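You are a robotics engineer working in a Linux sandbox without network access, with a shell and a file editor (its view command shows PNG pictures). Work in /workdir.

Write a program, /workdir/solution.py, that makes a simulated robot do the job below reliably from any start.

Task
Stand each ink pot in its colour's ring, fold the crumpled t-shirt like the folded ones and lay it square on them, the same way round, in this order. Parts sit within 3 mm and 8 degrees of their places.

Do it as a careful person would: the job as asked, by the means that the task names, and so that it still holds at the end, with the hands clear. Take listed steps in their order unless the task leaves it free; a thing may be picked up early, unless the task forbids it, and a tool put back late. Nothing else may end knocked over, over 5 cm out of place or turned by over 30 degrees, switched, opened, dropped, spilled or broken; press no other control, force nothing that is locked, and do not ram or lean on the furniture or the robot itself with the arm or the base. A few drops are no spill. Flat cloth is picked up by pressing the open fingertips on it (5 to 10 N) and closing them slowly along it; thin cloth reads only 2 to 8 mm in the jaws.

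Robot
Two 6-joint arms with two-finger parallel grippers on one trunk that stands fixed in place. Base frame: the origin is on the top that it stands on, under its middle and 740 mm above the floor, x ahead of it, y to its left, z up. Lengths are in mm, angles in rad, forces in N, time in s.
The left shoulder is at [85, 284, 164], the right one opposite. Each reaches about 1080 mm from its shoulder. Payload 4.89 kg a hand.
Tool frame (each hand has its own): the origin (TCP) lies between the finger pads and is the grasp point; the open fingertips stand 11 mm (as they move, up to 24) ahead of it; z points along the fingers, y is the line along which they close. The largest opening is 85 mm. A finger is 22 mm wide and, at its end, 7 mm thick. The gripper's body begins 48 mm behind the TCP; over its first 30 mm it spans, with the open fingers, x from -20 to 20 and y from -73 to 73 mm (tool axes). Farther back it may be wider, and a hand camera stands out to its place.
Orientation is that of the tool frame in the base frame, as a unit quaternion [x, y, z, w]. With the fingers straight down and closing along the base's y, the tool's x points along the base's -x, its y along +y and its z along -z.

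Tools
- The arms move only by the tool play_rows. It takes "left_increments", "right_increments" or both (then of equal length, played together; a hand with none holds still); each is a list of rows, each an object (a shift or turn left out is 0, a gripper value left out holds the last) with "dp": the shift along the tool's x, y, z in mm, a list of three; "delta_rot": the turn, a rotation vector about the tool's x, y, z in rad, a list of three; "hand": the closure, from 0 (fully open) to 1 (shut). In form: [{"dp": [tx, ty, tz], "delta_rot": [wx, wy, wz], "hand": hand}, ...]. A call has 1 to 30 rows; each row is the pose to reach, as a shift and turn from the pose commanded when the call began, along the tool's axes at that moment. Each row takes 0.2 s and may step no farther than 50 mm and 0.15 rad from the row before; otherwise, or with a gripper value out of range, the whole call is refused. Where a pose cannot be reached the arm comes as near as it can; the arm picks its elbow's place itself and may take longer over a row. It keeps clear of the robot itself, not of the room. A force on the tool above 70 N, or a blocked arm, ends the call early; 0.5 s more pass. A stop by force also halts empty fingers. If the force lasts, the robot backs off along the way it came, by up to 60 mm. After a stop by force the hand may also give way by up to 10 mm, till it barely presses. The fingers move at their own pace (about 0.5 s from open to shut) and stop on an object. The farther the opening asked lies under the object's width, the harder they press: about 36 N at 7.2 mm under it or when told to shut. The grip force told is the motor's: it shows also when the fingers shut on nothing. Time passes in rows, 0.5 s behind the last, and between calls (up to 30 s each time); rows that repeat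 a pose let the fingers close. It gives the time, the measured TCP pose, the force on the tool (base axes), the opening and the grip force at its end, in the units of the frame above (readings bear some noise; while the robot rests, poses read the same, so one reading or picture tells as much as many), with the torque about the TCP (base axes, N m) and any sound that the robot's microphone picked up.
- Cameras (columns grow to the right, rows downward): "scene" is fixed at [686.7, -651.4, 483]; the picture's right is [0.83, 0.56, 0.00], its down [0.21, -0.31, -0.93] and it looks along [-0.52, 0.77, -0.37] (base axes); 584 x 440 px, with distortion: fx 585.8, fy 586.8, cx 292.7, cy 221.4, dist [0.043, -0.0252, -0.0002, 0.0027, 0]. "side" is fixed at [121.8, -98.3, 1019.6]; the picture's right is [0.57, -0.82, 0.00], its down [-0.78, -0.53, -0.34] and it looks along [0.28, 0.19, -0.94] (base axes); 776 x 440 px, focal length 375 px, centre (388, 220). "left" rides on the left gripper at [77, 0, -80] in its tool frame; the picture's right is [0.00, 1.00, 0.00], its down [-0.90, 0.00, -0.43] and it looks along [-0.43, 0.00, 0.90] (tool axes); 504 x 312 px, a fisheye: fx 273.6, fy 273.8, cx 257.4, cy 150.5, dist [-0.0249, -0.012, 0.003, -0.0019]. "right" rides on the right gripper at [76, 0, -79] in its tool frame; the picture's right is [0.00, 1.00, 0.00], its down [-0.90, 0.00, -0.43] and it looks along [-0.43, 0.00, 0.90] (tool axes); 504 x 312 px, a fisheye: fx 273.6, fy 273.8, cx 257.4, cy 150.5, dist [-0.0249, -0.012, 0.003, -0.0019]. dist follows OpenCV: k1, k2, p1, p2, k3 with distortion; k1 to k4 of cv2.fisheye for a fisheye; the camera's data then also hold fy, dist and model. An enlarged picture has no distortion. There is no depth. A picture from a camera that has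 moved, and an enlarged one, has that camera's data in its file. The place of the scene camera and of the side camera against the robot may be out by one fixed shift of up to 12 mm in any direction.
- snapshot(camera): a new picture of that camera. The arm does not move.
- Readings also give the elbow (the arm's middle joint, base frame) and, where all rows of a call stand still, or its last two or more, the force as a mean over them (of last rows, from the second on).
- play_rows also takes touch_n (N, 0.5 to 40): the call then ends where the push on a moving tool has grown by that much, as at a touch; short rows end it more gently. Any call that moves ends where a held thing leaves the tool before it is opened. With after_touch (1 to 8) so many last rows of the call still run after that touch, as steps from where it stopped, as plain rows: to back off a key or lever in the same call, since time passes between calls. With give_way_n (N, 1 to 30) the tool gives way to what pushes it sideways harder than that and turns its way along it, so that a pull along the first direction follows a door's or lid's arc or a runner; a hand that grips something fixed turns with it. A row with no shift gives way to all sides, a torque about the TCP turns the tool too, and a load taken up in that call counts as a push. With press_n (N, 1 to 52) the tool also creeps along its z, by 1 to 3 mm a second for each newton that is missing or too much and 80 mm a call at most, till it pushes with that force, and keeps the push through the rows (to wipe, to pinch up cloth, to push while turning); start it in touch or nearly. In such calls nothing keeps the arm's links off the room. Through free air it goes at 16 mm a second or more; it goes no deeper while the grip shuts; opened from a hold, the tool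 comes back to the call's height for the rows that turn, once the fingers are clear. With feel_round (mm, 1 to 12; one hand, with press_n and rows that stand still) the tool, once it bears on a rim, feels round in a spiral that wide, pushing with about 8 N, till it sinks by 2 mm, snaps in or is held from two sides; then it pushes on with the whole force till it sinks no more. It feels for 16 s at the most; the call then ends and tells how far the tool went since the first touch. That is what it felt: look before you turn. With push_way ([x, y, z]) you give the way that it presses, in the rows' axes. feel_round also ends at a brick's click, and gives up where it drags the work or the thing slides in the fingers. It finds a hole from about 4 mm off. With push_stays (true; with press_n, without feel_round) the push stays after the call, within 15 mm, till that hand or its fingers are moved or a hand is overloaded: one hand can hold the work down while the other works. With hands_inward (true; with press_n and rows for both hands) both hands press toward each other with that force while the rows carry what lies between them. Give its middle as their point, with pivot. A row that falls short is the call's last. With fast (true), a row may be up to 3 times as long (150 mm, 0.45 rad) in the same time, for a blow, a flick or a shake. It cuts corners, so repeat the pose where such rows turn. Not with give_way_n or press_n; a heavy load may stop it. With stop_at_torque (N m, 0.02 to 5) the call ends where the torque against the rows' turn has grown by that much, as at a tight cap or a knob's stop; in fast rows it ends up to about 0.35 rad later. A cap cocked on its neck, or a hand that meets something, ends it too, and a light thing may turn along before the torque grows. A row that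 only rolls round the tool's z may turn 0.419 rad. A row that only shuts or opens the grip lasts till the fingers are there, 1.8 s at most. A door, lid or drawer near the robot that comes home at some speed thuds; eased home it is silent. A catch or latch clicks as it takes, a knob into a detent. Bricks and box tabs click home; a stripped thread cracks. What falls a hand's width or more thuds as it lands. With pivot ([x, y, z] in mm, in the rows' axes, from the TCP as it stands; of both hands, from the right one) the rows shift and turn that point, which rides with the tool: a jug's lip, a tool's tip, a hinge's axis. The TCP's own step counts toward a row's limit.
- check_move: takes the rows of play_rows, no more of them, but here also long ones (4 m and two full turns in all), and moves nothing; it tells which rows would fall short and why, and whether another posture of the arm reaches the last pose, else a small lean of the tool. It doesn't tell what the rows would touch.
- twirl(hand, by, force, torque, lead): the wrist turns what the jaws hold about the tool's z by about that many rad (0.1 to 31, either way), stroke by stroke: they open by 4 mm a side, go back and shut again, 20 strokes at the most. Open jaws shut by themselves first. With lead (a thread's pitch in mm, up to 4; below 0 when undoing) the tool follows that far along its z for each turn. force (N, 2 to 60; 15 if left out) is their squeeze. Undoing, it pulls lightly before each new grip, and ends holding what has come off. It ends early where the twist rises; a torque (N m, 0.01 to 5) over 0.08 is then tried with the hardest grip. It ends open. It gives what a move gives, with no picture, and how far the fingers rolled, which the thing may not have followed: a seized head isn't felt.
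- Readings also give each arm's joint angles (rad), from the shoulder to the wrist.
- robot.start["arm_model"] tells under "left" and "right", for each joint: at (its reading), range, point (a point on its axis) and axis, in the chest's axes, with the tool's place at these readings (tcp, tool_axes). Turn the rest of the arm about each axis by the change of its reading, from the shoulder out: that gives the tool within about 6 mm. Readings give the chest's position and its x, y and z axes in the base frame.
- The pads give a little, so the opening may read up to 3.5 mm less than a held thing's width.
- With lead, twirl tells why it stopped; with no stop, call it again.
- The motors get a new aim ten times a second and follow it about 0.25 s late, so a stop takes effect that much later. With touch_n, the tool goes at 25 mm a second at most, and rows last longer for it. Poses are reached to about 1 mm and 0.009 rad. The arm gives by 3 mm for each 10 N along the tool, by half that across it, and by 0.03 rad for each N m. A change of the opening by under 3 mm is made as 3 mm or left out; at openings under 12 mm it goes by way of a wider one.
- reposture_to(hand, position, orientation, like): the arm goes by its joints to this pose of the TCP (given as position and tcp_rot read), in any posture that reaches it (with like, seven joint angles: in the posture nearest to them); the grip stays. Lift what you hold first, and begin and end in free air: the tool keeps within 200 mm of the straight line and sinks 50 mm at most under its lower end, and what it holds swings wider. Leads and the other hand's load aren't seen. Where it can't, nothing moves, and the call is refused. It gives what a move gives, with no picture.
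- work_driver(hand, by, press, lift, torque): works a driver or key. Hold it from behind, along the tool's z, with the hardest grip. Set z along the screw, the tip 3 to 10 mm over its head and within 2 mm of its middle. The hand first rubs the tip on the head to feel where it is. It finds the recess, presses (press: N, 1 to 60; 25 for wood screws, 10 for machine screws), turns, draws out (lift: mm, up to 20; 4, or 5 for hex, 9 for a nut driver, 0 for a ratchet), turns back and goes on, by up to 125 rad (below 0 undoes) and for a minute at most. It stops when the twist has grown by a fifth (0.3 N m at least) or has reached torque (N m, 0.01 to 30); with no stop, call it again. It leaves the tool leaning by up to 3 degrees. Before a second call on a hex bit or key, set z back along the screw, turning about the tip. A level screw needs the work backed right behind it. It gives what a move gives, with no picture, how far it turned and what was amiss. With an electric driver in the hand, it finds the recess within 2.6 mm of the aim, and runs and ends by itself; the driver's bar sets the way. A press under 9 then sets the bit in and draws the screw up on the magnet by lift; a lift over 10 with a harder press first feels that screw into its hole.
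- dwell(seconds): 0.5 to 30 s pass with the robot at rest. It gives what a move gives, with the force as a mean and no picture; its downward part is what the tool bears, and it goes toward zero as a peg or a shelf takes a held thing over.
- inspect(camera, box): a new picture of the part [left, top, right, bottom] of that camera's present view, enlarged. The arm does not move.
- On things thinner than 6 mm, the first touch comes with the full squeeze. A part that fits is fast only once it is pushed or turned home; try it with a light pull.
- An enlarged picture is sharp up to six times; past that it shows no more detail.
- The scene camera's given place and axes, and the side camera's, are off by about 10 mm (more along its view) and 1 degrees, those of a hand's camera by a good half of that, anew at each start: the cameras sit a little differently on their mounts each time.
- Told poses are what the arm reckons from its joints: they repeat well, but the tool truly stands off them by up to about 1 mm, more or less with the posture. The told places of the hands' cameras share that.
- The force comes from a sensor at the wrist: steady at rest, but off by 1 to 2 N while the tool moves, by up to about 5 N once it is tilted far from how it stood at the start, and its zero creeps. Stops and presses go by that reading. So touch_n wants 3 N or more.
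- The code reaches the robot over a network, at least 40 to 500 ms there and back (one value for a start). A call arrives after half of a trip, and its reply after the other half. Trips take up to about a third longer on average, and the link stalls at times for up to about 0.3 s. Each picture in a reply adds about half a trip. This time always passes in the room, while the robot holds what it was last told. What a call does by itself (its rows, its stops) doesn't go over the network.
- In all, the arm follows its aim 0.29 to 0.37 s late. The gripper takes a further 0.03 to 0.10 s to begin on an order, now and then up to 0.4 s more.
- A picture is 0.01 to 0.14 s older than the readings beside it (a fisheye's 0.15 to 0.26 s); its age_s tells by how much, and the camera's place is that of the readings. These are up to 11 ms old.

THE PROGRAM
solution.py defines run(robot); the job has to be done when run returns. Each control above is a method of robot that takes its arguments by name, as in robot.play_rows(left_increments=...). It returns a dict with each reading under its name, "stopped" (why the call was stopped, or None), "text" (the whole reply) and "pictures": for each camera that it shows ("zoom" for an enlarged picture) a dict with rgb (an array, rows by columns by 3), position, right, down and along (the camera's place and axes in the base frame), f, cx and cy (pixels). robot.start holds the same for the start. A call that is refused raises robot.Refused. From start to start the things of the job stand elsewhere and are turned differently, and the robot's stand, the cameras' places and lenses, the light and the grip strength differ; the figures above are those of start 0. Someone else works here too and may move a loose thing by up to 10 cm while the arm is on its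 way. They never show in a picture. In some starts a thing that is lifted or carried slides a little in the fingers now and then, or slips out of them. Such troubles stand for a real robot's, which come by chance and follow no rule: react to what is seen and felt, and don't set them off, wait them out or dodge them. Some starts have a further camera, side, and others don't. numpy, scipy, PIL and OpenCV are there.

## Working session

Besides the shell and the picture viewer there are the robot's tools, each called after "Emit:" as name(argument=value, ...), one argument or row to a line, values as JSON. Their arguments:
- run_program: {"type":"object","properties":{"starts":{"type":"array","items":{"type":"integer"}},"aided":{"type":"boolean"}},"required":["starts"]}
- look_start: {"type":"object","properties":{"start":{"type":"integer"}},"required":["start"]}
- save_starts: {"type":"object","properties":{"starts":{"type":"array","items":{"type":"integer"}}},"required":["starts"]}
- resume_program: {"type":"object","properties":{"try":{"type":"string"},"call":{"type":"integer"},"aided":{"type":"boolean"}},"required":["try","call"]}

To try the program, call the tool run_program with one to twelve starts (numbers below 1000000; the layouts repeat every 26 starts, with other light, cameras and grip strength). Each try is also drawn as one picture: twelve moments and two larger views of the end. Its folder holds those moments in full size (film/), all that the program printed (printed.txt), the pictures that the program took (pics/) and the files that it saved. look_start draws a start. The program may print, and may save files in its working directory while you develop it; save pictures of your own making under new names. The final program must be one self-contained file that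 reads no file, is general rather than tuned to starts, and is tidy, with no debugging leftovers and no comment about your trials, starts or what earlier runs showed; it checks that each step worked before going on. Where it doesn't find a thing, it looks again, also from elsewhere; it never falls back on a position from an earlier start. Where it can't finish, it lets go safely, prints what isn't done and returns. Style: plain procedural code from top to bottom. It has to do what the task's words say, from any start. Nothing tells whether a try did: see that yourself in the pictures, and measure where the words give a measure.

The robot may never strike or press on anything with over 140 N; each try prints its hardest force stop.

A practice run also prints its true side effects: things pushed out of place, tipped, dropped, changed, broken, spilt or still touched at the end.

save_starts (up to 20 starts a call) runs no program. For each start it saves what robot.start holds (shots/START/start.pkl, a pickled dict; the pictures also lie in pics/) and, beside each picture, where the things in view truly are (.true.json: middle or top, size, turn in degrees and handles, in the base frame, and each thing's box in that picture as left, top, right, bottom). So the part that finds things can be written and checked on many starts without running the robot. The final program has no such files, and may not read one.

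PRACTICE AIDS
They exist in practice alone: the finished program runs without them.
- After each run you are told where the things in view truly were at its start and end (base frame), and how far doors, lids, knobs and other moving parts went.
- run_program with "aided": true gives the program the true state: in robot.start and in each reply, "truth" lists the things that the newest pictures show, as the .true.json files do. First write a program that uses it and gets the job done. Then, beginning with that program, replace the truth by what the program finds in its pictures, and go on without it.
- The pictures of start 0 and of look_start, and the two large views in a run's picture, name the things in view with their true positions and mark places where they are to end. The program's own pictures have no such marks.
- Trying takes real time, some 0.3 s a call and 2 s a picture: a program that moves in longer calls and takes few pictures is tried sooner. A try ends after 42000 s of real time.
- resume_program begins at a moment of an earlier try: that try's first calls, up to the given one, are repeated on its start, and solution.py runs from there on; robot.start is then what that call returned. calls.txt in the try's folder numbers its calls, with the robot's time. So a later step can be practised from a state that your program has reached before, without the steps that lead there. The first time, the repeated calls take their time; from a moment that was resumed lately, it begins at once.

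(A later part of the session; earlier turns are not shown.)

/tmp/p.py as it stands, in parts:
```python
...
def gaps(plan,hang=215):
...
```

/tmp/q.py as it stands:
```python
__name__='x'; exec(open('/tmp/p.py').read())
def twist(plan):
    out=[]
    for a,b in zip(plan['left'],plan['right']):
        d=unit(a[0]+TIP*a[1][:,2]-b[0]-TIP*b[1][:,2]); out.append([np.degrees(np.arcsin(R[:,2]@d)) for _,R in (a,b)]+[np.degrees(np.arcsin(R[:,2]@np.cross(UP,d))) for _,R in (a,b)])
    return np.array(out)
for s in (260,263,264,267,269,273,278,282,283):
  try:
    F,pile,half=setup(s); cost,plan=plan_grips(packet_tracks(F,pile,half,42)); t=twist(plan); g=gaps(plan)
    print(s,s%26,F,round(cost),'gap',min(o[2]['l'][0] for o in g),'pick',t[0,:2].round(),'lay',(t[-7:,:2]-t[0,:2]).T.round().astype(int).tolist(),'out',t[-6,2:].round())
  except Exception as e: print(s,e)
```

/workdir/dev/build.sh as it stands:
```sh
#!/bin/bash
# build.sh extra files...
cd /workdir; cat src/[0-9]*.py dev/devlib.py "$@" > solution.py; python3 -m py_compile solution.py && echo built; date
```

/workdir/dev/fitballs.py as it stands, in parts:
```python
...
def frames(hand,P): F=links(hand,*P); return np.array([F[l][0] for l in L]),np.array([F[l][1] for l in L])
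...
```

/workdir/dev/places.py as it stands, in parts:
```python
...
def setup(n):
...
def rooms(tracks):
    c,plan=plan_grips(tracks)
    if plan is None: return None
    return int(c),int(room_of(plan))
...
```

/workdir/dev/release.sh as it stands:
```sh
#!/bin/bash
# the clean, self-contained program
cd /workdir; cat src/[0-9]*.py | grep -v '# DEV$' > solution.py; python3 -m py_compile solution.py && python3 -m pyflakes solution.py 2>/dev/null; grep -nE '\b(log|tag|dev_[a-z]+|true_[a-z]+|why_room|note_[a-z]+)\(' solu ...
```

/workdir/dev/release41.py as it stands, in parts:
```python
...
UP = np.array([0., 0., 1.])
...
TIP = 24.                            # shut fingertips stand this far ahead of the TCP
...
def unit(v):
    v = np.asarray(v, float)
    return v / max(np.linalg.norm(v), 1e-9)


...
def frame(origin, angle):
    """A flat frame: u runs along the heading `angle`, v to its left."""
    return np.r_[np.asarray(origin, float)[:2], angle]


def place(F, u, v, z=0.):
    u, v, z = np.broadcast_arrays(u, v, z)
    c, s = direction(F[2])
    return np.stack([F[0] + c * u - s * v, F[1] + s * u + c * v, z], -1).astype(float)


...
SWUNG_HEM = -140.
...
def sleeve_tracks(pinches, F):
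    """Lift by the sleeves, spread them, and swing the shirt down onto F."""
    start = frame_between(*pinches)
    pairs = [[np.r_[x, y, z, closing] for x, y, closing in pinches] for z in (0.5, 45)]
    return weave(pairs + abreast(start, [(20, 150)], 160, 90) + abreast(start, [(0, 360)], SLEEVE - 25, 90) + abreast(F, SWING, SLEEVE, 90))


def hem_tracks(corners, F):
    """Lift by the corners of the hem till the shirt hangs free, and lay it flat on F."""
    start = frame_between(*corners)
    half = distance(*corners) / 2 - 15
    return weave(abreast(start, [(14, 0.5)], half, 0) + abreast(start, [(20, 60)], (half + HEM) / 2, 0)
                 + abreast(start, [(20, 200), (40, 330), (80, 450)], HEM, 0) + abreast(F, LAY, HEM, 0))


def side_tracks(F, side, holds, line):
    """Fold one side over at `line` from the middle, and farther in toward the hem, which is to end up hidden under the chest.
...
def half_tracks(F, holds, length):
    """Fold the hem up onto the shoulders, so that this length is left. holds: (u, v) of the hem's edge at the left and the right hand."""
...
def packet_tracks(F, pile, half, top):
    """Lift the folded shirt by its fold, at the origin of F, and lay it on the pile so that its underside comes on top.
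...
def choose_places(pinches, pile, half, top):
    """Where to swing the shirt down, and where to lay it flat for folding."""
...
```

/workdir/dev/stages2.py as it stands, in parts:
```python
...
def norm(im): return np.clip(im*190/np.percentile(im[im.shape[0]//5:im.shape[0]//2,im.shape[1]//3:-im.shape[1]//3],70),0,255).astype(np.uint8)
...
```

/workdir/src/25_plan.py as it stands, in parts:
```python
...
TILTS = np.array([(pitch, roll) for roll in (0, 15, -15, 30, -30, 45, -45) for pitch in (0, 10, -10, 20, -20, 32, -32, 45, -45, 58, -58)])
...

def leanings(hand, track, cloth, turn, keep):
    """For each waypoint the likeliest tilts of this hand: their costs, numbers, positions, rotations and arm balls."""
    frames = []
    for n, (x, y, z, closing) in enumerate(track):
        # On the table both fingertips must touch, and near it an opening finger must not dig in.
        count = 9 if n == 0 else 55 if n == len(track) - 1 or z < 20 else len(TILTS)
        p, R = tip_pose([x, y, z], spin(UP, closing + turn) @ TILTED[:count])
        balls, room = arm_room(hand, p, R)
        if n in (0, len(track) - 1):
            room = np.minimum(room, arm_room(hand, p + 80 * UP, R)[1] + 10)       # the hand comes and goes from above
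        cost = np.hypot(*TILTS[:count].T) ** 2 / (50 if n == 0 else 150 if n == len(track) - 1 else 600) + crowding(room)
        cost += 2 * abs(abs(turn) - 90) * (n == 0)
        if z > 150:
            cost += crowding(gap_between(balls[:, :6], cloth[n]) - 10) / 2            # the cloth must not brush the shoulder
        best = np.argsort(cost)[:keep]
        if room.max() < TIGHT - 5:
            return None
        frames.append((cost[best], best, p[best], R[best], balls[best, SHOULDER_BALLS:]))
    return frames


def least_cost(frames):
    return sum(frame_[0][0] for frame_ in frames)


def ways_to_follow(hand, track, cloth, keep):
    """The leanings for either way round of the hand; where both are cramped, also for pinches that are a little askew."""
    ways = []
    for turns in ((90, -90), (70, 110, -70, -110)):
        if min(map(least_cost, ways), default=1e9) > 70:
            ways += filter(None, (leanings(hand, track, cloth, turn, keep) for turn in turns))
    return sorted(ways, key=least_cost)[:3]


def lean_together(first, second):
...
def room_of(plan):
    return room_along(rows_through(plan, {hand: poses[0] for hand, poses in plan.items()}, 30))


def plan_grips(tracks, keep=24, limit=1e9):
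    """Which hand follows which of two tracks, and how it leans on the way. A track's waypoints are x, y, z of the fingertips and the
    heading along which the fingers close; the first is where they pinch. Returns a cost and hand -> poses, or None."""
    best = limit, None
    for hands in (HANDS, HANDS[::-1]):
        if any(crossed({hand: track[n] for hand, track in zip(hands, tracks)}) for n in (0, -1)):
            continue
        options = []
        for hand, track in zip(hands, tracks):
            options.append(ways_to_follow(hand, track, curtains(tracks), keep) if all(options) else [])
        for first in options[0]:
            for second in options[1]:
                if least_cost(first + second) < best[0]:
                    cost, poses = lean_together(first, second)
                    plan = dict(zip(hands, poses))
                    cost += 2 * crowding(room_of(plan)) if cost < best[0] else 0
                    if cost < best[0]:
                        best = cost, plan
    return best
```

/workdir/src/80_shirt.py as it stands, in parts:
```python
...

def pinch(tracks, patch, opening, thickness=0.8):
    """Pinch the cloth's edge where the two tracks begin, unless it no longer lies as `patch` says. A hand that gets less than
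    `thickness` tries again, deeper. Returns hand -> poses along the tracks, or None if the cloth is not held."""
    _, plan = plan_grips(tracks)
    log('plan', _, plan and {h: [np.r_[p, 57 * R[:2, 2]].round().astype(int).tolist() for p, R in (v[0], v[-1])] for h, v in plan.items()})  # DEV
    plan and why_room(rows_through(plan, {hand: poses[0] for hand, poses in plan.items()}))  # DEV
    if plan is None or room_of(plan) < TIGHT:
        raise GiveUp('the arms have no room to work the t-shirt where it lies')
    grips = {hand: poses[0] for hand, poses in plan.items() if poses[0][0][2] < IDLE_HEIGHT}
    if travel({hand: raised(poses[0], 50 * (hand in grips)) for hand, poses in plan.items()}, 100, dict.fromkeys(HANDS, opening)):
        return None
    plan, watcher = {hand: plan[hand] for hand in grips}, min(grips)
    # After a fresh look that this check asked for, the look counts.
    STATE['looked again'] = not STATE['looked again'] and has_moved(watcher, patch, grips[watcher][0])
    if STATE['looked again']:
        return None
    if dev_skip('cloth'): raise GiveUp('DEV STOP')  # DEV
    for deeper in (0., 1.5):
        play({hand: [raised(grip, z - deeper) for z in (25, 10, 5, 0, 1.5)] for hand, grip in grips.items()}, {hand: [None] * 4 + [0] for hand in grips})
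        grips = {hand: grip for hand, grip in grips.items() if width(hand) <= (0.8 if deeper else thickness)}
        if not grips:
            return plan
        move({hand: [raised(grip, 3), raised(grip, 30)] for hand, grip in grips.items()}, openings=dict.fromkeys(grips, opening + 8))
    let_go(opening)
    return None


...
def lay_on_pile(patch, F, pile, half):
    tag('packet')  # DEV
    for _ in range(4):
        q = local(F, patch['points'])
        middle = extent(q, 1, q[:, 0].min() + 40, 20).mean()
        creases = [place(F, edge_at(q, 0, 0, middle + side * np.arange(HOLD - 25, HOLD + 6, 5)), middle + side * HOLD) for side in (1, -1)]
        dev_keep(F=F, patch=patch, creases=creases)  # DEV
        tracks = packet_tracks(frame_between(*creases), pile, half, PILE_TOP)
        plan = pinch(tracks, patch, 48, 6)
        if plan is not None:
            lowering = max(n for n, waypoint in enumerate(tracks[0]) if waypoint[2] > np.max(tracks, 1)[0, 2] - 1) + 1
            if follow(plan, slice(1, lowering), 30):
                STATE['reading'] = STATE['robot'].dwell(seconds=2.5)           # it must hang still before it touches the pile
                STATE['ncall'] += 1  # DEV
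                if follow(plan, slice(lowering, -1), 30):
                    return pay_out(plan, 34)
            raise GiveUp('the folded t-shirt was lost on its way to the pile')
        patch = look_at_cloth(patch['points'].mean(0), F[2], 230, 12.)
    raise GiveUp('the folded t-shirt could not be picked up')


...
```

```bash
cd /workdir; export OMP_NUM_THREADS=1; cat dev/places.py | head -40
python3 - <<'E'
p='src/25_plan.py'; s=open(p).read()
s=s.replace('''def leanings(hand, track, cloth, turn, keep):
''','''def wringing(twist):
    """Cost of turning a folded shirt's corner by so many degrees in the plane in which it hangs, which fans out its layers."""
    return np.maximum(abs(twist) - 25, 0) ** 2 / 60


def hangs_folded(cloth):
    """For each waypoint, whether the cloth hangs clear of the table from hands that are close together."""
    return (cloth[:, 0, 2] > 220) & (np.linalg.norm(cloth[:, 0] - cloth[:, 4], axis=1) < 170)


def leanings(hand, track, cloth, turn, keep):
''')
s=s.replace('''        best = np.argsort(cost)[:keep]
''','''        if hangs_folded(cloth)[n]:
            cost += wringing(TILTS[:count, 0] - TILTS[frames[0][1][0], 0])
        best = np.argsort(cost)[:keep]
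''')
open(p,'w').write(s)
E
timeout 250 python3 /tmp/q.py
```

```text
exec(open('/workdir/dev/env.py').read())
import json, multiprocessing as mp, io, contextlib
def setup(n):
    T=fresh(n); U,V=direction(T[2]),direction(T[2]+90)
    STATE['edges']=[(U,U@place(T,571,0)[:2]),(V,V@place(T,0,828)[:2]),(-U,-U@place(T,-235,0)[:2])]
    pile=frame(place(T,362,615),T[2]+181); half=np.array([109.,91]); STATE['rack']=frame(place(T,377,-175),T[2])
    STATE['blocks']=[(STATE['rack'],RACK_HALF,54.),(pile,half,42.)]
    TT={}
    for f in glob.glob(f'/workdir/shots/{n}/pics/*.true.json'):
        for t in json.load(open(f))['things']: TT[t['name']]=t
    t=TT['crumpled cream t-shirt']; oc=np.array(t['own_corners'])
    out=place(frame(t['centre'],heading(oc[3]-oc[2])),*np.load('/workdir/dev/heap.npy').T)[:,:2]
    STATE['reading']=dict(STATE['reading'])
    for h in HANDS: p,R=rest_pose(h); STATE['reading'][h+'_position']=p; STATE['reading'][h+'_tcp_rot']=Rotation.from_matrix(R).as_quat()
    out=np.vstack([np.linspace(a,b,4)[:-1] for a,b in zip(out,np.roll(out,-1,0))]) if len(out)<200 else out
    return find_sleeves(out),pile,half
def rooms(tracks):
    c,plan=plan_grips(tracks)
    if plan is None: return None
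    return int(c),int(room_of(plan))
def one(n):
    os.environ['QUIET']='1'; t0=time.time(); pinches,pile,half=setup(n)
    try: swung,flat=choose_places(pinches,pile,half,42.)
    except GiveUp as e: return n,'GIVEUP'
    t1=time.time()-t0; hem=[place(swung,SWUNG_HEM,s*152)[:2] for s in (1,-1)]; holds=[(20-215,152),(110,192)]
    return n,fmt(swung),fmt(flat),[rooms(t) for t in (sleeve_tracks(pinches,swung),hem_tracks(hem,flat),side_tracks(flat,1,holds,91),side_tracks(flat,-1,holds,91),half_tracks(flat,-215,0),packet_tracks(flat,pile,half,42.))],int(t1)
if __name__=='__main__':
    with mp.Pool(2) as pool:
        for r in pool.imap(one,list(map(int,sys.argv[1:]))): print(*r,flush=True)
260 0 [334.  144.8  79.2] 173 gap 81 pick [12. 34.] lay [[-9, -9, -9, -8, -8, -8, -8], [7, 7, 7, 12, 12, 15, 15]] out [15. 30.]
263 3 [304.6 117.6 -89.7] 224 gap 15 pick [-21.  -1.] lay [[51, 51, 44, 39, 33, 23, 23], [39, 39, 29, 33, 34, 22, 22]] out [45. 30.]
264 4 [327.8 153.   77.2] 189 gap 60 pick [12. 34.] lay [[-9, -9, -9, -8, -8, -8, -8], [7, 7, 7, 7, 12, 15, 15]] out [15. 30.]
267 7 [331.4 133.6  81.8] 177 gap 59 pick [12. 34.] lay [[-9, -9, -9, -8, -8, -8, -8], [7, 7, 7, 12, 12, 15, 15]] out [15. 30.]
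269 9 [482.3 251.5 -68.4] 201 gap 115 pick [-10.   9.] lay [[14, 14, 13, 13, 13, 22, 22], [53, 53, 42, 41, 41, 40, 40]] out [ 0. 13.]
273 13 [345.4 142.8  79.7] 167 gap 75 pick [ 1. 21.] lay [[1, 1, 1, 2, 2, 2, 2], [19, 19, 19, 19, 24, 27, 27]] out [15. 30.]
278 18 [324.9 138.8  79.8] 180 gap 58 pick [12. 34.] lay [[-9, -9, -9, -8, -8, -8, -8], [7, 7, 7, 7, 12, 15, 15]] out [15. 30.]
282 22 [231.6 150.   34.5] 363 gap 38 pick [22. 47.] lay [[-13, -13, -13, -19, -19, -19, -19], [-15, -15, -15, -15, -6, -1, -1]] out [45. 45.]
283 23 [343.7  27.6  89.2] 98 gap 22 pick [-10.  10.] lay [[12, 12, 12, 12, 11, 11, 11], [19, 19, 19, 23, 11, 11, 11]] out [30. 30.]
```

```bash
cd /workdir; export OMP_NUM_THREADS=1; cp src_bak_1341/25_plan.py src/25_plan.py
python3 - <<'E'
p='src/25_plan.py'; s=open(p).read()
s=s.replace('''def plan_grips(tracks''','''def wringing(poses, tracks):
    """Cost of turning the corners of a folded shirt in the plane in which it hangs, which fans out its layers."""
    first, second = np.array(tracks)[..., :3]
    spans = np.linalg.norm(first - second, axis=1)
    leans = np.degrees(np.arcsin([[R[:, 2] @ unit(across) for (_, R), across in zip(run, first - second)] for run in poses]))
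    hanging = (first[:, 2] > 220) & (spans < 170)
    return (np.maximum(abs(leans - leans[:, :1])[:, hanging] - 28, 0) ** 2).sum() / 30


def plan_grips(tracks''')
s=s.replace('''                    plan = dict(zip(hands, poses))
                    cost += 2''','''                    plan, cost = dict(zip(hands, poses)), cost + wringing(poses, tracks)
                    cost += 2''')
open(p,'w').write(s)
E
cat > /tmp/w.py <<'E'
__name__='x'; exec(open('/workdir/dev/places.py').read()); os.environ['QUIET']='1'
W=wringing
def twist(plan):
    out=[]
    for a,b in zip(plan['left'],plan['right']):
        d=unit(a[0]+TIP*a[1][:,2]-b[0]-TIP*b[1][:,2]); out.append([np.degrees(np.arcsin(R[:,2]@d)) for _,R in (a,b)])
    return np.array(out)
for n in map(int,sys.argv[2:]):
  for on in map(int,sys.argv[1]):
    wringing=W if on else (lambda *a:0)
    t0=time.time(); pinches,pile,half=setup(n)
    try: swung,flat=choose_places(pinches,pile,half,42.)
    except GiveUp as e: print(n,on,'GIVEUP'); continue
    t1=time.time()-t0; hem=[place(swung,SWUNG_HEM,s*152)[:2] for s in (1,-1)]; holds=[(20-215,152),(110,192)]
    pk=packet_tracks(flat,pile,half,42.); t=twist(plan_grips(pk)[1])
    print(n,on,fmt(swung),fmt(flat),[rooms(t) for t in (sleeve_tracks(pinches,swung),hem_tracks(hem,flat),side_tracks(flat,1,holds,91),side_tracks(flat,-1,holds,91),half_tracks(frame(place(flat,215,0),flat[2]),[(-438,66),(-438,-66)],218),pk)],int(t1),(t[-7:]-t[0]).T.round().astype(int).tolist(),flush=True)
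E
timeout 400 python3 /tmp/w.py 01 3 9 0
```

```text
3 0 [355.0, 20.0, 0.0] [310.0, 35.0, -90.0] [(39, 29), (83, 30), (0, 66), (52, 31), (90, 28), (144, 29)] 65 [[40, 40, 38, 31, 22, 11, 11], [28, 28, 28, 35, 22, 11, 11]]
3 1 [355.0, 20.0, 0.0] [310.0, 35.0, -90.0] [(39, 29), (83, 30), (0, 66), (52, 31), (90, 28), (154, 29)] 72 [[40, 40, 38, 31, 22, 11, 11], [28, 28, 28, 35, 22, 11, 11]]
9 0 [505.0, 170.0, -50.0] [475.0, 245.0, -70.0] [(0, 32), (21, 29), (0, 47), (61, 30), (100, 23), (107, 26)] 115 [[14, 14, 14, 13, 13, 13, 13], [48, 48, 48, 38, 38, 38, 38]]
9 1 [505.0, 170.0, -50.0] [475.0, 245.0, -70.0] [(0, 32), (21, 29), (0, 47), (61, 30), (100, 23), (154, 26)] 114 [[14, 14, 14, 13, 13, 13, 13], [48, 48, 48, 38, 38, 38, 38]]
```

```bash
cd /workdir; export OMP_NUM_THREADS=1; cp src_bak_1341/25_plan.py src/25_plan.py
python3 - <<'E'
p='src/25_plan.py'; s=open(p).read()
s=s.replace('''def least_cost(frames):
    return sum(frame_[0][0] for frame_ in frames)
''','''def least_cost(frames):
    return sum(frame_[0].min() for frame_ in frames)


def unwrung(ways):
    """The leanings once for each way to pinch, with a cost for pitching away from it in the air, which fans out folded layers."""
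    variants = []
    for first, *rest in ways:
        for k in range(min(len(first[0]), 6)):
            twists = [(p[:, 2] > 200) * abs(TILTS[numbers, 0] - TILTS[first[1][k], 0]) for _, numbers, p, _, _ in rest]
            variants.append([[part[k:k + 1] for part in first]] + [(f[0] + np.maximum(twist - 28, 0) ** 2 / 25, *f[1:]) for f, twist in zip(rest, twists)])
    return sorted(variants, key=least_cost)
''')
s=s.replace("def plan_grips(tracks, keep=24, limit=1e9):","def plan_grips(tracks, keep=24, limit=1e9, folded=False):")
s=s.replace('''        for first in options[0]:
''','''        options = [unwrung(ways) for ways in options] if folded else options
        for first in options[0]:
''')
open(p,'w').write(s)
E
cat > /tmp/q2.py <<'E'
__name__='x'; exec(open('/tmp/p.py').read())
def twist(plan):
    out=[]
    for a,b in zip(plan['left'],plan['right']):
        d=unit(a[0]+TIP*a[1][:,2]-b[0]-TIP*b[1][:,2]); out.append([np.degrees(np.arcsin(R[:,2]@d)) for _,R in (a,b)]+[np.degrees(np.arcsin(R[:,2]@np.cross(UP,d))) for _,R in (a,b)])
    return np.array(out)
for s in (263,269,260,273,282,283):
  F,pile,half=setup(s)
  for folded in (False,True):
    t0=time.time(); cost,plan=plan_grips(packet_tracks(F,pile,half,42),folded=folded); t0=time.time()-t0; t=twist(plan); g=gaps(plan)
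    print(s,s%26,folded,round(cost),'room',round(room_of(plan)),'gap',min(o[2]['l'][0] for o in g),'pick',t[0,:2].round(),'lay',(t[-7:,:2]-t[0,:2]).T.round().astype(int).tolist(),'out',t[-6,2:].round(),'s',round(t0,1),flush=True)
E
timeout 200 python3 /tmp/q2.py
```

```text
263 3 False 185 room 25 gap 22 pick [-21.  -1.] lay [[58, 58, 49, 33, 23, 23, 23], [49, 49, 40, 30, 22, 22, 22]] out [45. 30.] s 0.3
263 3 True 295 room 24 gap 15 pick [-10.  10.] lay [[40, 40, 25, 20, 11, 11, 11], [28, 28, 18, 22, 11, 11, 11]] out [45. 30.] s 6.5
269 9 False 126 room 32 gap 115 pick [-10.   9.] lay [[14, 14, 13, 13, 13, 22, 22], [53, 53, 42, 41, 41, 40, 40]] out [ 0. 13.] s 0.4
269 9 True 146 room 32 gap 115 pick [ 1. 20.] lay [[2, 2, 2, 2, 2, 11, 11], [43, 43, 31, 30, 30, 29, 29]] out [ 0. 13.] s 1.7
260 0 False 141 room 28 gap 81 pick [12. 34.] lay [[-9, -9, -9, -8, -8, -8, -8], [7, 7, 7, 12, 12, 15, 15]] out [15. 30.] s 0.3
260 0 True 141 room 28 gap 81 pick [12. 34.] lay [[-9, -9, -9, -8, -8, -8, -8], [7, 7, 7, 12, 12, 15, 15]] out [15. 30.] s 2.0
273 13 False 129 room 28 gap 75 pick [ 1. 21.] lay [[2, 2, 1, 2, 2, 2, 2], [28, 28, 19, 19, 24, 27, 27]] out [15. 30.] s 0.3
273 13 True 136 room 27 gap 75 pick [ 1. 21.] lay [[1, 1, 1, 2, 2, 2, 2], [19, 19, 19, 19, 24, 27, 27]] out [15. 30.] s 1.4
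282 22 False 329 room 23 gap 38 pick [22. 47.] lay [[-13, -13, -13, -19, -19, -19, -19], [-15, -15, -15, -15, -6, -1, -1]] out [45. 45.] s 0.5
282 22 True 448 room 18 gap 39 pick [21. 31.] lay [[-10, -5, -12, -18, -17, -18, -18], [2, 2, 2, 3, 15, 14, 14]] out [45. 46.] s 4.4
283 23 False 84 room 31 gap 26 pick [-10.  10.] lay [[31, 31, 21, 12, 11, 11, 11], [29, 29, 19, 23, 11, 11, 11]] out [15. 30.] s 0.5
283 23 True 85 room 31 gap 26 pick [ 1. 21.] lay [[19, 19, 10, 1, 0, 0, 0], [17, 17, 7, 11, -1, 0, -1]] out [15. 30.] s 5.3
```

```bash
cd /workdir; export OMP_NUM_THREADS=1
python3 - <<'E'
p='src/25_plan.py'; s=open(p).read()
s=s.replace("for k in range(min(len(first[0]), 6)):","for k in range(len(first[0])):")
open(p,'w').write(s)
p='src/80_shirt.py'; s=open(p).read()
s=s.replace("def pinch(tracks, patch, opening, thickness=0.8):","def pinch(tracks, patch, opening, thickness=0.8, folded=False):")
s=s.replace("_, plan = plan_grips(tracks)","_, plan = plan_grips(tracks, folded=folded)")
s=s.replace("pinch(tracks, patch, 48, 6)","pinch(tracks, patch, 48, 6, folded=True)")
open(p,'w').write(s)
E
diff -r src_bak_1341 src | grep -v '^<' | head -90
sed -i 's/for folded in (False,True)/for folded in (True,)/' /tmp/q2.py; timeout 120 python3 /tmp/q2.py
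```

```text
diff -r src_bak_1341/25_plan.py src/25_plan.py
175c175,185
---
>     return sum(frame_[0].min() for frame_ in frames)
> 
> 
> def unwrung(ways):
>     """The leanings once for each way to pinch, with a cost for pitching away from it in the air, which fans out folded layers."""
>     variants = []
>     for first, *rest in ways:
>         for k in range(len(first[0])):
>             twists = [(p[:, 2] > 200) * abs(TILTS[numbers, 0] - TILTS[first[1][k], 0]) for _, numbers, p, _, _ in rest]
>             variants.append([[part[k:k + 1] for part in first]] + [(f[0] + np.maximum(twist - 28, 0) ** 2 / 25, *f[1:]) for f, twist in zip(rest, twists)])
>     return sorted(variants, key=least_cost)
217c227
---
> def plan_grips(tracks, keep=24, limit=1e9, folded=False):
226a237
>         options = [unwrung(ways) for ways in options] if folded else options
diff -r src_bak_1341/50_pots.py src/50_pots.py
141,142c141,143
---
> def find_lying(pictures, colour, heap):
>     """The middles of the patches of this colour that are like a pot on its side, the likeliest first.
>     A patch counts for more the more pictures show it, and for little beside the heap, whose shadows pass for black."""
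144c145
---
>     patches = []
148c149
---
>         for k in 1 + np.argsort(-np.bincount(labels.ravel())[1:])[:8]:
150,154c151,159
---
>             likeness = 1 - abs(np.log(np.add(sorted(sides), 2) / [2 * POT_RADIUS, POT_TOP])).sum()
>             if likeness > 0.15:
>                 patches.append((likeness * (0.1 if any(distance(middle, point) < 30 for point in heap) else 1), np.array(middle)))
>     spots = []
>     for likeness, middle in sorted(patches, key=lambda patch: -patch[0] - sum(like for like, there in patches if distance(there, patch[1]) < 30)):
>         if all(distance(middle, spot) > 30 for spot in spots):
>             spots.append(middle)
>     log('lying', spots, [(100 * like, there) for like, there in patches])  # DEV
>     return spots[:3]
251c256
---
> def search_pots(hands, colours, wanted, tried, heap):
257c262
---
>     def note(k, posture, spot, rank=0):
259c264,265
---
>             failures = sum((n, how) == (k, posture) and distance(there, spot) < 30 for n, how, there in tried)
>             sightings[k].append((posture + 1.2 * rank + 3 * failures, posture, spot))
273c279,280
---
>         for rank, spot in enumerate(find_lying(pictures, colours[k], heap)):
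>             note(k, LYING, spot, rank)
439c446
---
>         for k, sighting in search_pots(hands, colours, [k for k in pots if pots[k] is None], tried, heap).items():
diff -r src_bak_1341/80_shirt.py src/80_shirt.py
12c12
---
> def pinch(tracks, patch, opening, thickness=0.8, folded=False):
15c15
---
>     _, plan = plan_grips(tracks, folded=folded)
182c182
---
>         plan = pinch(tracks, patch, 48, 6, folded=True)
263 3 True 295 room 24 gap 15 pick [-10.  10.] lay [[40, 40, 25, 20, 11, 11, 11], [28, 28, 18, 22, 11, 11, 11]] out [45. 30.] s 8.4
269 9 True 146 room 32 gap 115 pick [ 1. 20.] lay [[2, 2, 2, 2, 2, 11, 11], [43, 43, 31, 30, 30, 29, 29]] out [ 0. 13.] s 2.5
260 0 True 141 room 28 gap 81 pick [12. 34.] lay [[-9, -9, -9, -8, -8, -8, -8], [7, 7, 7, 12, 12, 15, 15]] out [15. 30.] s 2.1
273 13 True 136 room 27 gap 75 pick [ 1. 21.] lay [[1, 1, 1, 2, 2, 2, 2], [19, 19, 19, 19, 24, 27, 27]] out [15. 30.] s 1.6
282 22 True 329 room 23 gap 38 pick [22. 47.] lay [[-13, -13, -13, -19, -19, -19, -19], [-15, -15, -15, -15, -6, -1, -1]] out [45. 45.] s 4.2
283 23 True 85 room 31 gap 26 pick [ 1. 21.] lay [[19, 19, 10, 1, 0, 0, 0], [17, 17, 7, 11, -1, 0, -1]] out [15. 30.] s 6.9
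```

```bash
cd /workdir; export OMP_NUM_THREADS=1; dev/build.sh; timeout 150 python3 dev/fake.py 0 2>&1 | tail -4; dev/release.sh; grep -c DEV solution.py; python3 -c "
import ast,builtins,sys
sys.dont_write_bytecode=True
import solution,symtable
src=open('solution.py').read()
def walk(t):
    for s in t.get_symbols():
        if s.is_global() and s.is_referenced() and not hasattr(solution,s.get_name()) and not hasattr(builtins,s.get_name()): print('UNDEFINED',s.get_name())
    for c in t.get_children(): walk(c)
walk(symtable.symtable(src,'s','exec')); print('names ok', len(src.splitlines()))"; cp solution.py dev/release42.py; diff dev/release41.py solution.py | grep -c '^[<>]'
```

```text
built
Done: the ink pots stand in their rings, and the t-shirt lies folded on the pile.
0 time 247.0 stage 6 cpu 113
1831 solution.py
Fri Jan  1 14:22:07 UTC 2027
0
UNDEFINED y
UNDEFINED balls
UNDEFINED z
UNDEFINED roll
UNDEFINED pitch
UNDEFINED tilt
names ok 1831
54
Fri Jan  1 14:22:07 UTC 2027
```

```bash
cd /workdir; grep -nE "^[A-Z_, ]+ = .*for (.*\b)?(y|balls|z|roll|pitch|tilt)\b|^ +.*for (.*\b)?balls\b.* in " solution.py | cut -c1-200
```

```text
151:LINKS = [np.array(balls, float) for balls in (
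188:    centres = [origin[:, None] + balls[:, :axes.shape[-1]] @ np.swapaxes(axes, -1, -2) for (origin, axes), balls in zip(frames, LINKS)]
368:TILTS = np.array([(pitch, roll) for roll in (0, 15, -15, 30, -30, 45, -45) for pitch in (0, 10, -10, 20, -20, 32, -32, 45, -45, 58, -58)])
369:TILTED = np.array([down(0, *tilt) for tilt in TILTS])
```

Emit:
run_program(
  starts=[289,291,292,294,295,296,303,305,306,310],
)

```text
start 289: the program ran to its end; ended at 544 s after 215 calls; force stops 0; side effects: none; picture: runs/042_start289/film.png
truly, at the start (base frame, mm): red ink pot middle [134.0, -288.0, 25.0], turned 131.0 degrees; orange ink pot middle [215.0, -76.0, 25.0], turned -28.0 degrees; green ink pot middle [212.0, -233.0, 25.0], turned 115.0 degrees; teal ink pot middle [407.0, -151.0, 25.0], turned -24.0 degrees; black ink pot middle [262.0, -157.0, 25.0], turned 43.0 degrees; crumpled cream t-shirt middle [311.0, 59.0, 21.0], its own corners (two of the hem, then the upper outer ends) [[350.0, 45.0, 3.0], [366.0, 63.0, 2.0], [316.0, 155.0, 1.0], [401.0, -44.0, 2.0]], the middle of its top edge [303.0, 10.0, 1.0], 29% lying open; ink pot rack middle [327.0, -325.0, 10.0], turned 90.0 degrees
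truly, at the end (base frame, mm): red ink pot middle [436.0, -325.0, 30.0], turned 65.0 degrees; orange ink pot middle [381.0, -324.0, 30.0], turned -88.0 degrees; green ink pot middle [327.0, -324.0, 30.0], turned 105.0 degrees; teal ink pot middle [274.0, -325.0, 30.0], turned -24.0 degrees; black ink pot middle [220.0, -326.0, 30.0], turned 44.0 degrees; crumpled cream t-shirt middle [319.0, 465.0, 57.0], its own corners (two of the hem, then the upper outer ends) [[248.0, 429.0, 52.0], [227.0, 540.0, 46.0], [309.0, 523.0, 52.0], [301.0, 430.0, 50.0]], the middle of its top edge [200.0, 463.0, 43.0], 28% lying open; folded cream t-shirt middle [312.0, 465.0, 31.0], turned 91.0 degrees; folded cream t-shirt middle [302.0, 461.0, 10.0], turned 89.0 degrees; ink pot rack middle [327.0, -325.0, 10.0], turned 90.0 degrees
Done: the ink pots stand in their rings, and the t-shirt lies folded on the pile.

start 291: the program ran to its end; ended at 42 s after 17 calls; force stops 0; side effects: none; picture: runs/042_start291/film.png
truly, at the start (base frame, mm): red ink pot middle [252.0, -57.0, 25.0], turned 11.0 degrees; orange ink pot middle [484.0, -25.0, 25.0], turned -135.0 degrees; green ink pot middle [374.0, -8.0, 25.0], turned 110.0 degrees; teal ink pot middle [410.0, -102.0, 25.0], turned 11.0 degrees; black ink pot middle [133.0, -18.0, 25.0], turned -158.0 degrees; crumpled cream t-shirt middle [310.0, 234.0, 21.0], its own corners (two of the hem, then the upper outer ends) [[350.0, 222.0, 3.0], [364.0, 241.0, 2.0], [311.0, 330.0, 1.0], [405.0, 136.0, 2.0]], the middle of its top edge [305.0, 186.0, 1.0], 28% lying open; ink pot rack middle [327.0, -225.0, 10.0], turned 90.0 degrees
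truly, at the end (base frame, mm): red ink pot middle [252.0, -57.0, 25.0], turned 11.0 degrees; orange ink pot middle [484.0, -25.0, 25.0], turned -135.0 degrees; green ink pot middle [374.0, -8.0, 25.0], turned 110.0 degrees; teal ink pot middle [410.0, -102.0, 25.0], turned 11.0 degrees; black ink pot middle [133.0, -18.0, 25.0], turned -158.0 degrees; crumpled cream t-shirt middle [310.0, 234.0, 21.0], its own corners (two of the hem, then the upper outer ends) [[350.0, 222.0, 3.0], [364.0, 241.0, 2.0], [311.0, 330.0, 1.0], [405.0, 136.0, 2.0]], the middle of its top edge [305.0, 186.0, 1.0], 28% lying open; folded cream t-shirt middle [312.0, 565.0, 31.0], turned 91.0 degrees; folded cream t-shirt middle [302.0, 561.0, 10.0], turned 89.0 degrees
Stopped: the rack, the t-shirt or the pile was not found. Not done: stand the ink pots in their rings; fold the t-shirt and lay it on the pile.

start 292: the program ran to its end; ended at 396 s after 143 calls; force stops 0; side effects: none; picture: runs/042_start292/film.png
truly, at the start (base frame, mm): red ink pot middle [523.0, 13.0, 25.0], turned 97.0 degrees; orange ink pot middle [433.0, 43.0, 25.0], turned -130.0 degrees; green ink pot middle [493.0, -64.0, 25.0], turned 146.0 degrees; teal ink pot middle [183.0, -76.0, 25.0], turned 148.0 degrees; black ink pot middle [182.0, -21.0, 25.0], turned 82.0 degrees; crumpled cream t-shirt middle [264.0, 187.0, 21.0], its own corners (two of the hem, then the upper outer ends) [[304.0, 177.0, 3.0], [318.0, 197.0, 2.0], [260.0, 283.0, 1.0], [364.0, 93.0, 2.0]], the middle of its top edge [261.0, 138.0, 1.0], 28% lying open; ink pot rack middle [377.0, -175.0, 10.0], turned 90.0 degrees; folded cream t-shirt middle [362.0, 615.0, 31.0], turned 91.0 degrees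; folded cream t-shirt middle [352.0, 611.0, 10.0], turned 89.0 degrees
truly, at the end (base frame, mm): red ink pot middle [484.0, -176.0, 30.0], turned 87.0 degrees; orange ink pot middle [429.0, -176.0, 30.0], turned -139.0 degrees; green ink pot middle [376.0, -176.0, 30.0], turned 136.0 degrees; teal ink pot middle [322.0, -176.0, 30.0], turned 118.0 degrees; black ink pot middle [269.0, -176.0, 30.0], turned 142.0 degrees; crumpled cream t-shirt middle [378.0, 611.0, 56.0], its own corners (two of the hem, then the upper outer ends) [[279.0, 565.0, 56.0], [270.0, 672.0, 48.0], [367.0, 654.0, 51.0], [345.0, 555.0, 60.0]], the middle of its top edge [270.0, 618.0, 48.0], 26% lying open; folded cream t-shirt middle [362.0, 615.0, 31.0], turned 91.0 degrees; folded cream t-shirt middle [352.0, 611.0, 10.0], turned 89.0 degrees
Done: the ink pots stand in their rings, and the t-shirt lies folded on the pile.

start 294: the program ran to its end; ended at 397 s after 133 calls; force stops 0; side effects: none; picture: runs/042_start294/film.png
truly, at the start (base frame, mm): red ink pot middle [405.0, -16.0, 25.0], turned -23.0 degrees; orange ink pot middle [158.0, -113.0, 25.0], turned -178.0 degrees; green ink pot middle [417.0, -95.0, 25.0], turned 125.0 degrees; teal ink pot middle [509.0, -17.0, 25.0], turned 164.0 degrees; black ink pot middle [304.0, -36.0, 25.0], turned -127.0 degrees; crumpled cream t-shirt middle [341.0, 282.0, 21.0], its own corners (two of the hem, then the upper outer ends) [[382.0, 277.0, 2.0], [393.0, 299.0, 2.0], [324.0, 377.0, 1.0], [452.0, 202.0, 1.0]], the middle of its top edge [344.0, 233.0, 1.0], 28% lying open; ink pot rack middle [377.0, -175.0, 10.0], turned 90.0 degrees
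truly, at the end (base frame, mm): red ink pot middle [484.0, -175.0, 30.0], turned -32.0 degrees; orange ink pot middle [431.0, -174.0, 30.0], turned 141.0 degrees; green ink pot middle [377.0, -175.0, 30.0], turned 85.0 degrees; teal ink pot middle [324.0, -175.0, 30.0], turned 155.0 degrees; black ink pot middle [269.0, -174.0, 30.0], turned -107.0 degrees; crumpled cream t-shirt middle [382.0, 615.0, 57.0], its own corners (two of the hem, then the upper outer ends) [[286.0, 560.0, 49.0], [265.0, 669.0, 50.0], [361.0, 677.0, 59.0], [376.0, 564.0, 50.0]], the middle of its top edge [275.0, 610.0, 49.0], 26% lying open; folded cream t-shirt middle [362.0, 615.0, 31.0], turned 91.0 degrees; folded cream t-shirt middle [352.0, 611.0, 10.0], turned 89.0 degrees
Done: the ink pots stand in their rings, and the t-shirt lies folded on the pile.

start 295: the program ran to its end; ended at 385 s after 144 calls; force stops 0; side effects: none; picture: runs/042_start295/film.png
truly, at the start (base frame, mm): red ink pot middle [373.0, 37.0, 25.0], turned 105.0 degrees; orange ink pot middle [162.0, 128.0, 25.0], turned -120.0 degrees; green ink pot middle [309.0, -90.0, 25.0], turned -115.0 degrees; teal ink pot middle [435.0, -20.0, 25.0], turned -130.0 degrees; black ink pot middle [291.0, -23.0, 25.0], turned -70.0 degrees; crumpled cream t-shirt middle [471.0, 140.0, 21.0], its own corners (two of the hem, then the upper outer ends) [[492.0, 104.0, 2.0], [515.0, 108.0, 2.0], [537.0, 210.0, 1.0], [474.0, 4.0, 1.0]], the middle of its top edge [434.0, 108.0, 1.0], 28% lying open; folded cream t-shirt middle [761.0, 461.0, 31.0], turned 46.0 degrees; folded cream t-shirt middle [751.0, 466.0, 10.0], turned 44.0 degrees; ink pot rack middle [214.0, -107.0, 10.0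], turned 45.0 degrees
truly, at the end (base frame, mm): red ink pot middle [289.0, -182.0, 30.0], turned 33.0 degrees; orange ink pot middle [252.0, -144.0, 30.0], turned -106.0 degrees; green ink pot middle [214.0, -105.0, 30.0], turned -80.0 degrees; teal ink pot middle [175.0, -66.0, 30.0], turned 134.0 degrees; black ink pot middle [138.0, -29.0, 30.0], turned -35.0 degrees; crumpled cream t-shirt middle [773.0, 444.0, 59.0], its own corners (two of the hem, then the upper outer ends) [[687.0, 486.0, 52.0], [745.0, 532.0, 46.0], [785.0, 500.0, 60.0], [740.0, 411.0, 54.0]], the middle of its top edge [676.0, 513.0, 43.0], 26% lying open; folded cream t-shirt middle [761.0, 461.0, 31.0], turned 46.0 degrees; folded cream t-shirt middle [751.0, 466.0, 10.0], turned 44.0 degrees
Done: the ink pots stand in their rings, and the t-shirt lies folded on the pile.

start 296: the program ran to its end; ended at 388 s after 143 calls; force stops 0; side effects: none; picture: runs/042_start296/film.png
truly, at the start (base frame, mm): red ink pot middle [452.0, -99.0, 25.0], turned 85.0 degrees; orange ink pot middle [168.0, 41.0, 25.0], turned 127.0 degrees; green ink pot middle [475.0, -8.0, 25.0], turned -24.0 degrees; teal ink pot middle [187.0, -106.0, 25.0], turned -178.0 degrees; black ink pot middle [280.0, 87.0, 25.0], turned -77.0 degrees; crumpled cream t-shirt middle [283.0, 226.0, 21.0], its own corners (two of the hem, then the upper outer ends) [[321.0, 209.0, 2.0], [338.0, 226.0, 2.0], [296.0, 322.0, 1.0], [365.0, 116.0, 2.0]], the middle of its top edge [272.0, 179.0, 1.0], 28% lying open; ink pot rack middle [377.0, -175.0, 10.0], turned 90.0 degrees
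truly, at the end (base frame, mm): red ink pot middle [487.0, -176.0, 30.0], turned 35.0 degrees; orange ink pot middle [432.0, -175.0, 30.0], turned 87.0 degrees; green ink pot middle [377.0, -175.0, 30.0], turned -34.0 degrees; teal ink pot middle [325.0, -176.0, 30.0], turned 152.0 degrees; black ink pot middle [271.0, -175.0, 30.0], turned 32.0 degrees; crumpled cream t-shirt middle [382.0, 615.0, 59.0], its own corners (two of the hem, then the upper outer ends) [[284.0, 585.0, 49.0], [271.0, 664.0, 47.0], [370.0, 662.0, 50.0], [380.0, 566.0, 58.0]], the middle of its top edge [279.0, 609.0, 46.0], 24% lying open; folded cream t-shirt middle [362.0, 615.0, 31.0], turned 91.0 degrees; folded cream t-shirt middle [352.0, 611.0, 10.0], turned 89.0 degrees
Done: the ink pots stand in their rings, and the t-shirt lies folded on the pile.

start 303: the program ran to its end; ended at 455 s after 170 calls; force stops 0; side effects: none; picture: runs/042_start303/film.png
truly, at the start (base frame, mm): red ink pot middle [461.0, -58.0, 25.0], turned -121.0 degrees; orange ink pot middle [404.0, -104.0, 25.0], turned 15.0 degrees; green ink pot middle [263.0, 7.0, 25.0], turned 85.0 degrees; teal ink pot middle [193.0, -177.0, 25.0], turned -105.0 degrees; black ink pot middle [353.0, 0.0, 25.0], turned 120.0 degrees; crumpled cream t-shirt middle [285.0, 241.0, 21.0], its own corners (two of the hem, then the upper outer ends) [[326.0, 245.0, 2.0], [332.0, 268.0, 2.0], [249.0, 330.0, 1.0], [410.0, 186.0, 2.0]], the middle of its top edge [298.0, 194.0, 1.0], 28% lying open; ink pot rack middle [377.0, -175.0, 10.0], turned 90.0 degrees
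truly, at the end (base frame, mm): red ink pot middle [484.0, -176.0, 30.0], turned -122.0 degrees; orange ink pot middle [430.0, -176.0, 30.0], turned -46.0 degrees; green ink pot middle [377.0, -176.0, 30.0], turned 55.0 degrees; teal ink pot middle [322.0, -176.0, 30.0], turned -65.0 degrees; black ink pot middle [269.0, -177.0, 30.0], turned 139.0 degrees; crumpled cream t-shirt middle [366.0, 615.0, 57.0], its own corners (two of the hem, then the upper outer ends) [[265.0, 564.0, 47.0], [250.0, 689.0, 52.0], [353.0, 667.0, 50.0], [361.0, 570.0, 60.0]], the middle of its top edge [259.0, 617.0, 52.0], 26% lying open; folded cream t-shirt middle [362.0, 615.0, 31.0], turned 91.0 degrees; folded cream t-shirt middle [352.0, 611.0, 10.0], turned 89.0 degrees
Done: the ink pots stand in their rings, and the t-shirt lies folded on the pile.

start 305: the program ran to its end; ended at 380 s after 143 calls; force stops 0; side effects: none; picture: runs/042_start305/film.png
truly, at the start (base frame, mm): red ink pot middle [143.0, -133.0, 25.0], turned -20.0 degrees; orange ink pot middle [221.0, -98.0, 25.0], turned 171.0 degrees; green ink pot middle [378.0, -73.0, 25.0], turned 6.0 degrees; teal ink pot middle [250.0, 76.0, 25.0], turned 75.0 degrees; black ink pot middle [378.0, 64.0, 25.0], turned 110.0 degrees; crumpled cream t-shirt middle [380.0, 279.0, 21.0], its own corners (two of the hem, then the upper outer ends) [[413.0, 254.0, 2.0], [433.0, 267.0, 2.0], [414.0, 369.0, 1.0], [434.0, 153.0, 2.0]], the middle of its top edge [357.0, 236.0, 1.0], 29% lying open; ink pot rack middle [377.0, -175.0, 10.0], turned 90.0 degrees
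truly, at the end (base frame, mm): red ink pot middle [485.0, -178.0, 30.0], turned -60.0 degrees; orange ink pot middle [430.0, -177.0, 30.0], turned -149.0 degrees; green ink pot middle [378.0, -177.0, 30.0], turned -4.0 degrees; teal ink pot middle [323.0, -177.0, 30.0], turned 46.0 degrees; black ink pot middle [269.0, -177.0, 30.0], turned 120.0 degrees; crumpled cream t-shirt middle [380.0, 614.0, 57.0], its own corners (two of the hem, then the upper outer ends) [[293.0, 573.0, 56.0], [269.0, 651.0, 56.0], [360.0, 666.0, 51.0], [400.0, 596.0, 50.0]], the middle of its top edge [270.0, 602.0, 48.0], 25% lying open; folded cream t-shirt middle [362.0, 615.0, 31.0], turned 91.0 degrees; folded cream t-shirt middle [352.0, 611.0, 10.0], turned 89.0 degrees
Done: the ink pots stand in their rings, and the t-shirt lies folded on the pile.

start 306: the program ran to its end; ended at 381 s after 141 calls; force stops 0; side effects: none; picture: runs/042_start306/film.png
truly, at the start (base frame, mm): red ink pot middle [402.0, 44.0, 25.0], turned -111.0 degrees; orange ink pot middle [467.0, 95.0, 25.0], turned -19.0 degrees; green ink pot middle [526.0, -69.0, 25.0], turned -137.0 degrees; teal ink pot middle [182.0, -41.0, 25.0], turned -149.0 degrees; black ink pot middle [281.0, -23.0, 25.0], turned -40.0 degrees; crumpled cream t-shirt middle [311.0, 270.0, 21.0], its own corners (two of the hem, then the upper outer ends) [[352.0, 263.0, 3.0], [364.0, 284.0, 2.0], [299.0, 366.0, 1.0], [418.0, 185.0, 2.0]], the middle of its top edge [312.0, 221.0, 1.0], 28% lying open; ink pot rack middle [377.0, -175.0, 10.0], turned 90.0 degrees
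truly, at the end (base frame, mm): red ink pot middle [484.0, -175.0, 30.0], turned -131.0 degrees; orange ink pot middle [430.0, -175.0, 30.0], turned -29.0 degrees; green ink pot middle [376.0, -175.0, 30.0], turned -136.0 degrees; teal ink pot middle [324.0, -175.0, 30.0], turned -179.0 degrees; black ink pot middle [269.0, -175.0, 30.0], turned -10.0 degrees; crumpled cream t-shirt middle [379.0, 615.0, 57.0], its own corners (two of the hem, then the upper outer ends) [[293.0, 562.0, 48.0], [275.0, 670.0, 55.0], [378.0, 662.0, 60.0], [380.0, 572.0, 50.0]], the middle of its top edge [266.0, 629.0, 47.0], 26% lying open; folded cream t-shirt middle [362.0, 615.0, 31.0], turned 91.0 degrees; folded cream t-shirt middle [352.0, 611.0, 10.0], turned 89.0 degrees
Done: the ink pots stand in their rings, and the t-shirt lies folded on the pile.

start 310: the program ran to its end; ended at 534 s after 198 calls; force stops 0; side effects: none; picture: runs/042_start310/film.png
truly, at the start (base frame, mm): red ink pot middle [378.0, -42.0, 25.0], turned -122.0 degrees; orange ink pot middle [95.0, -91.0, 25.0], turned 86.0 degrees; green ink pot middle [467.0, -44.0, 25.0], turned 85.0 degrees; teal ink pot middle [190.0, 4.0, 25.0], turned -124.0 degrees; black ink pot middle [255.0, -18.0, 25.0], turned -103.0 degrees; crumpled cream t-shirt middle [345.0, 209.0, 21.0], its own corners (two of the hem, then the upper outer ends) [[376.0, 182.0, 2.0], [397.0, 194.0, 2.0], [384.0, 297.0, 1.0], [392.0, 81.0, 2.0]], the middle of its top edge [320.0, 167.0, 1.0], 28% lying open; ink pot rack middle [327.0, -225.0, 10.0], turned 90.0 degrees
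truly, at the end (base frame, mm): red ink pot middle [434.0, -223.0, 30.0], turned -132.0 degrees; orange ink pot middle [381.0, -223.0, 30.0], turned 36.0 degrees; green ink pot middle [327.0, -224.0, 30.0], turned 76.0 degrees; teal ink pot middle [272.0, -224.0, 30.0], turned -164.0 degrees; black ink pot middle [218.0, -224.0, 30.0], turned -153.0 degrees; crumpled cream t-shirt middle [320.0, 567.0, 58.0], its own corners (two of the hem, then the upper outer ends) [[241.0, 534.0, 47.0], [226.0, 637.0, 53.0], [299.0, 654.0, 47.0], [299.0, 510.0, 54.0]], the middle of its top edge [206.0, 566.0, 43.0], 27% lying open; folded cream t-shirt middle [312.0, 565.0, 31.0], turned 91.0 degrees; folded cream t-shirt middle [302.0, 561.0, 10.0], turned 89.0 degrees
Done: the ink pots stand in their rings, and the t-shirt lies folded on the pile.
```

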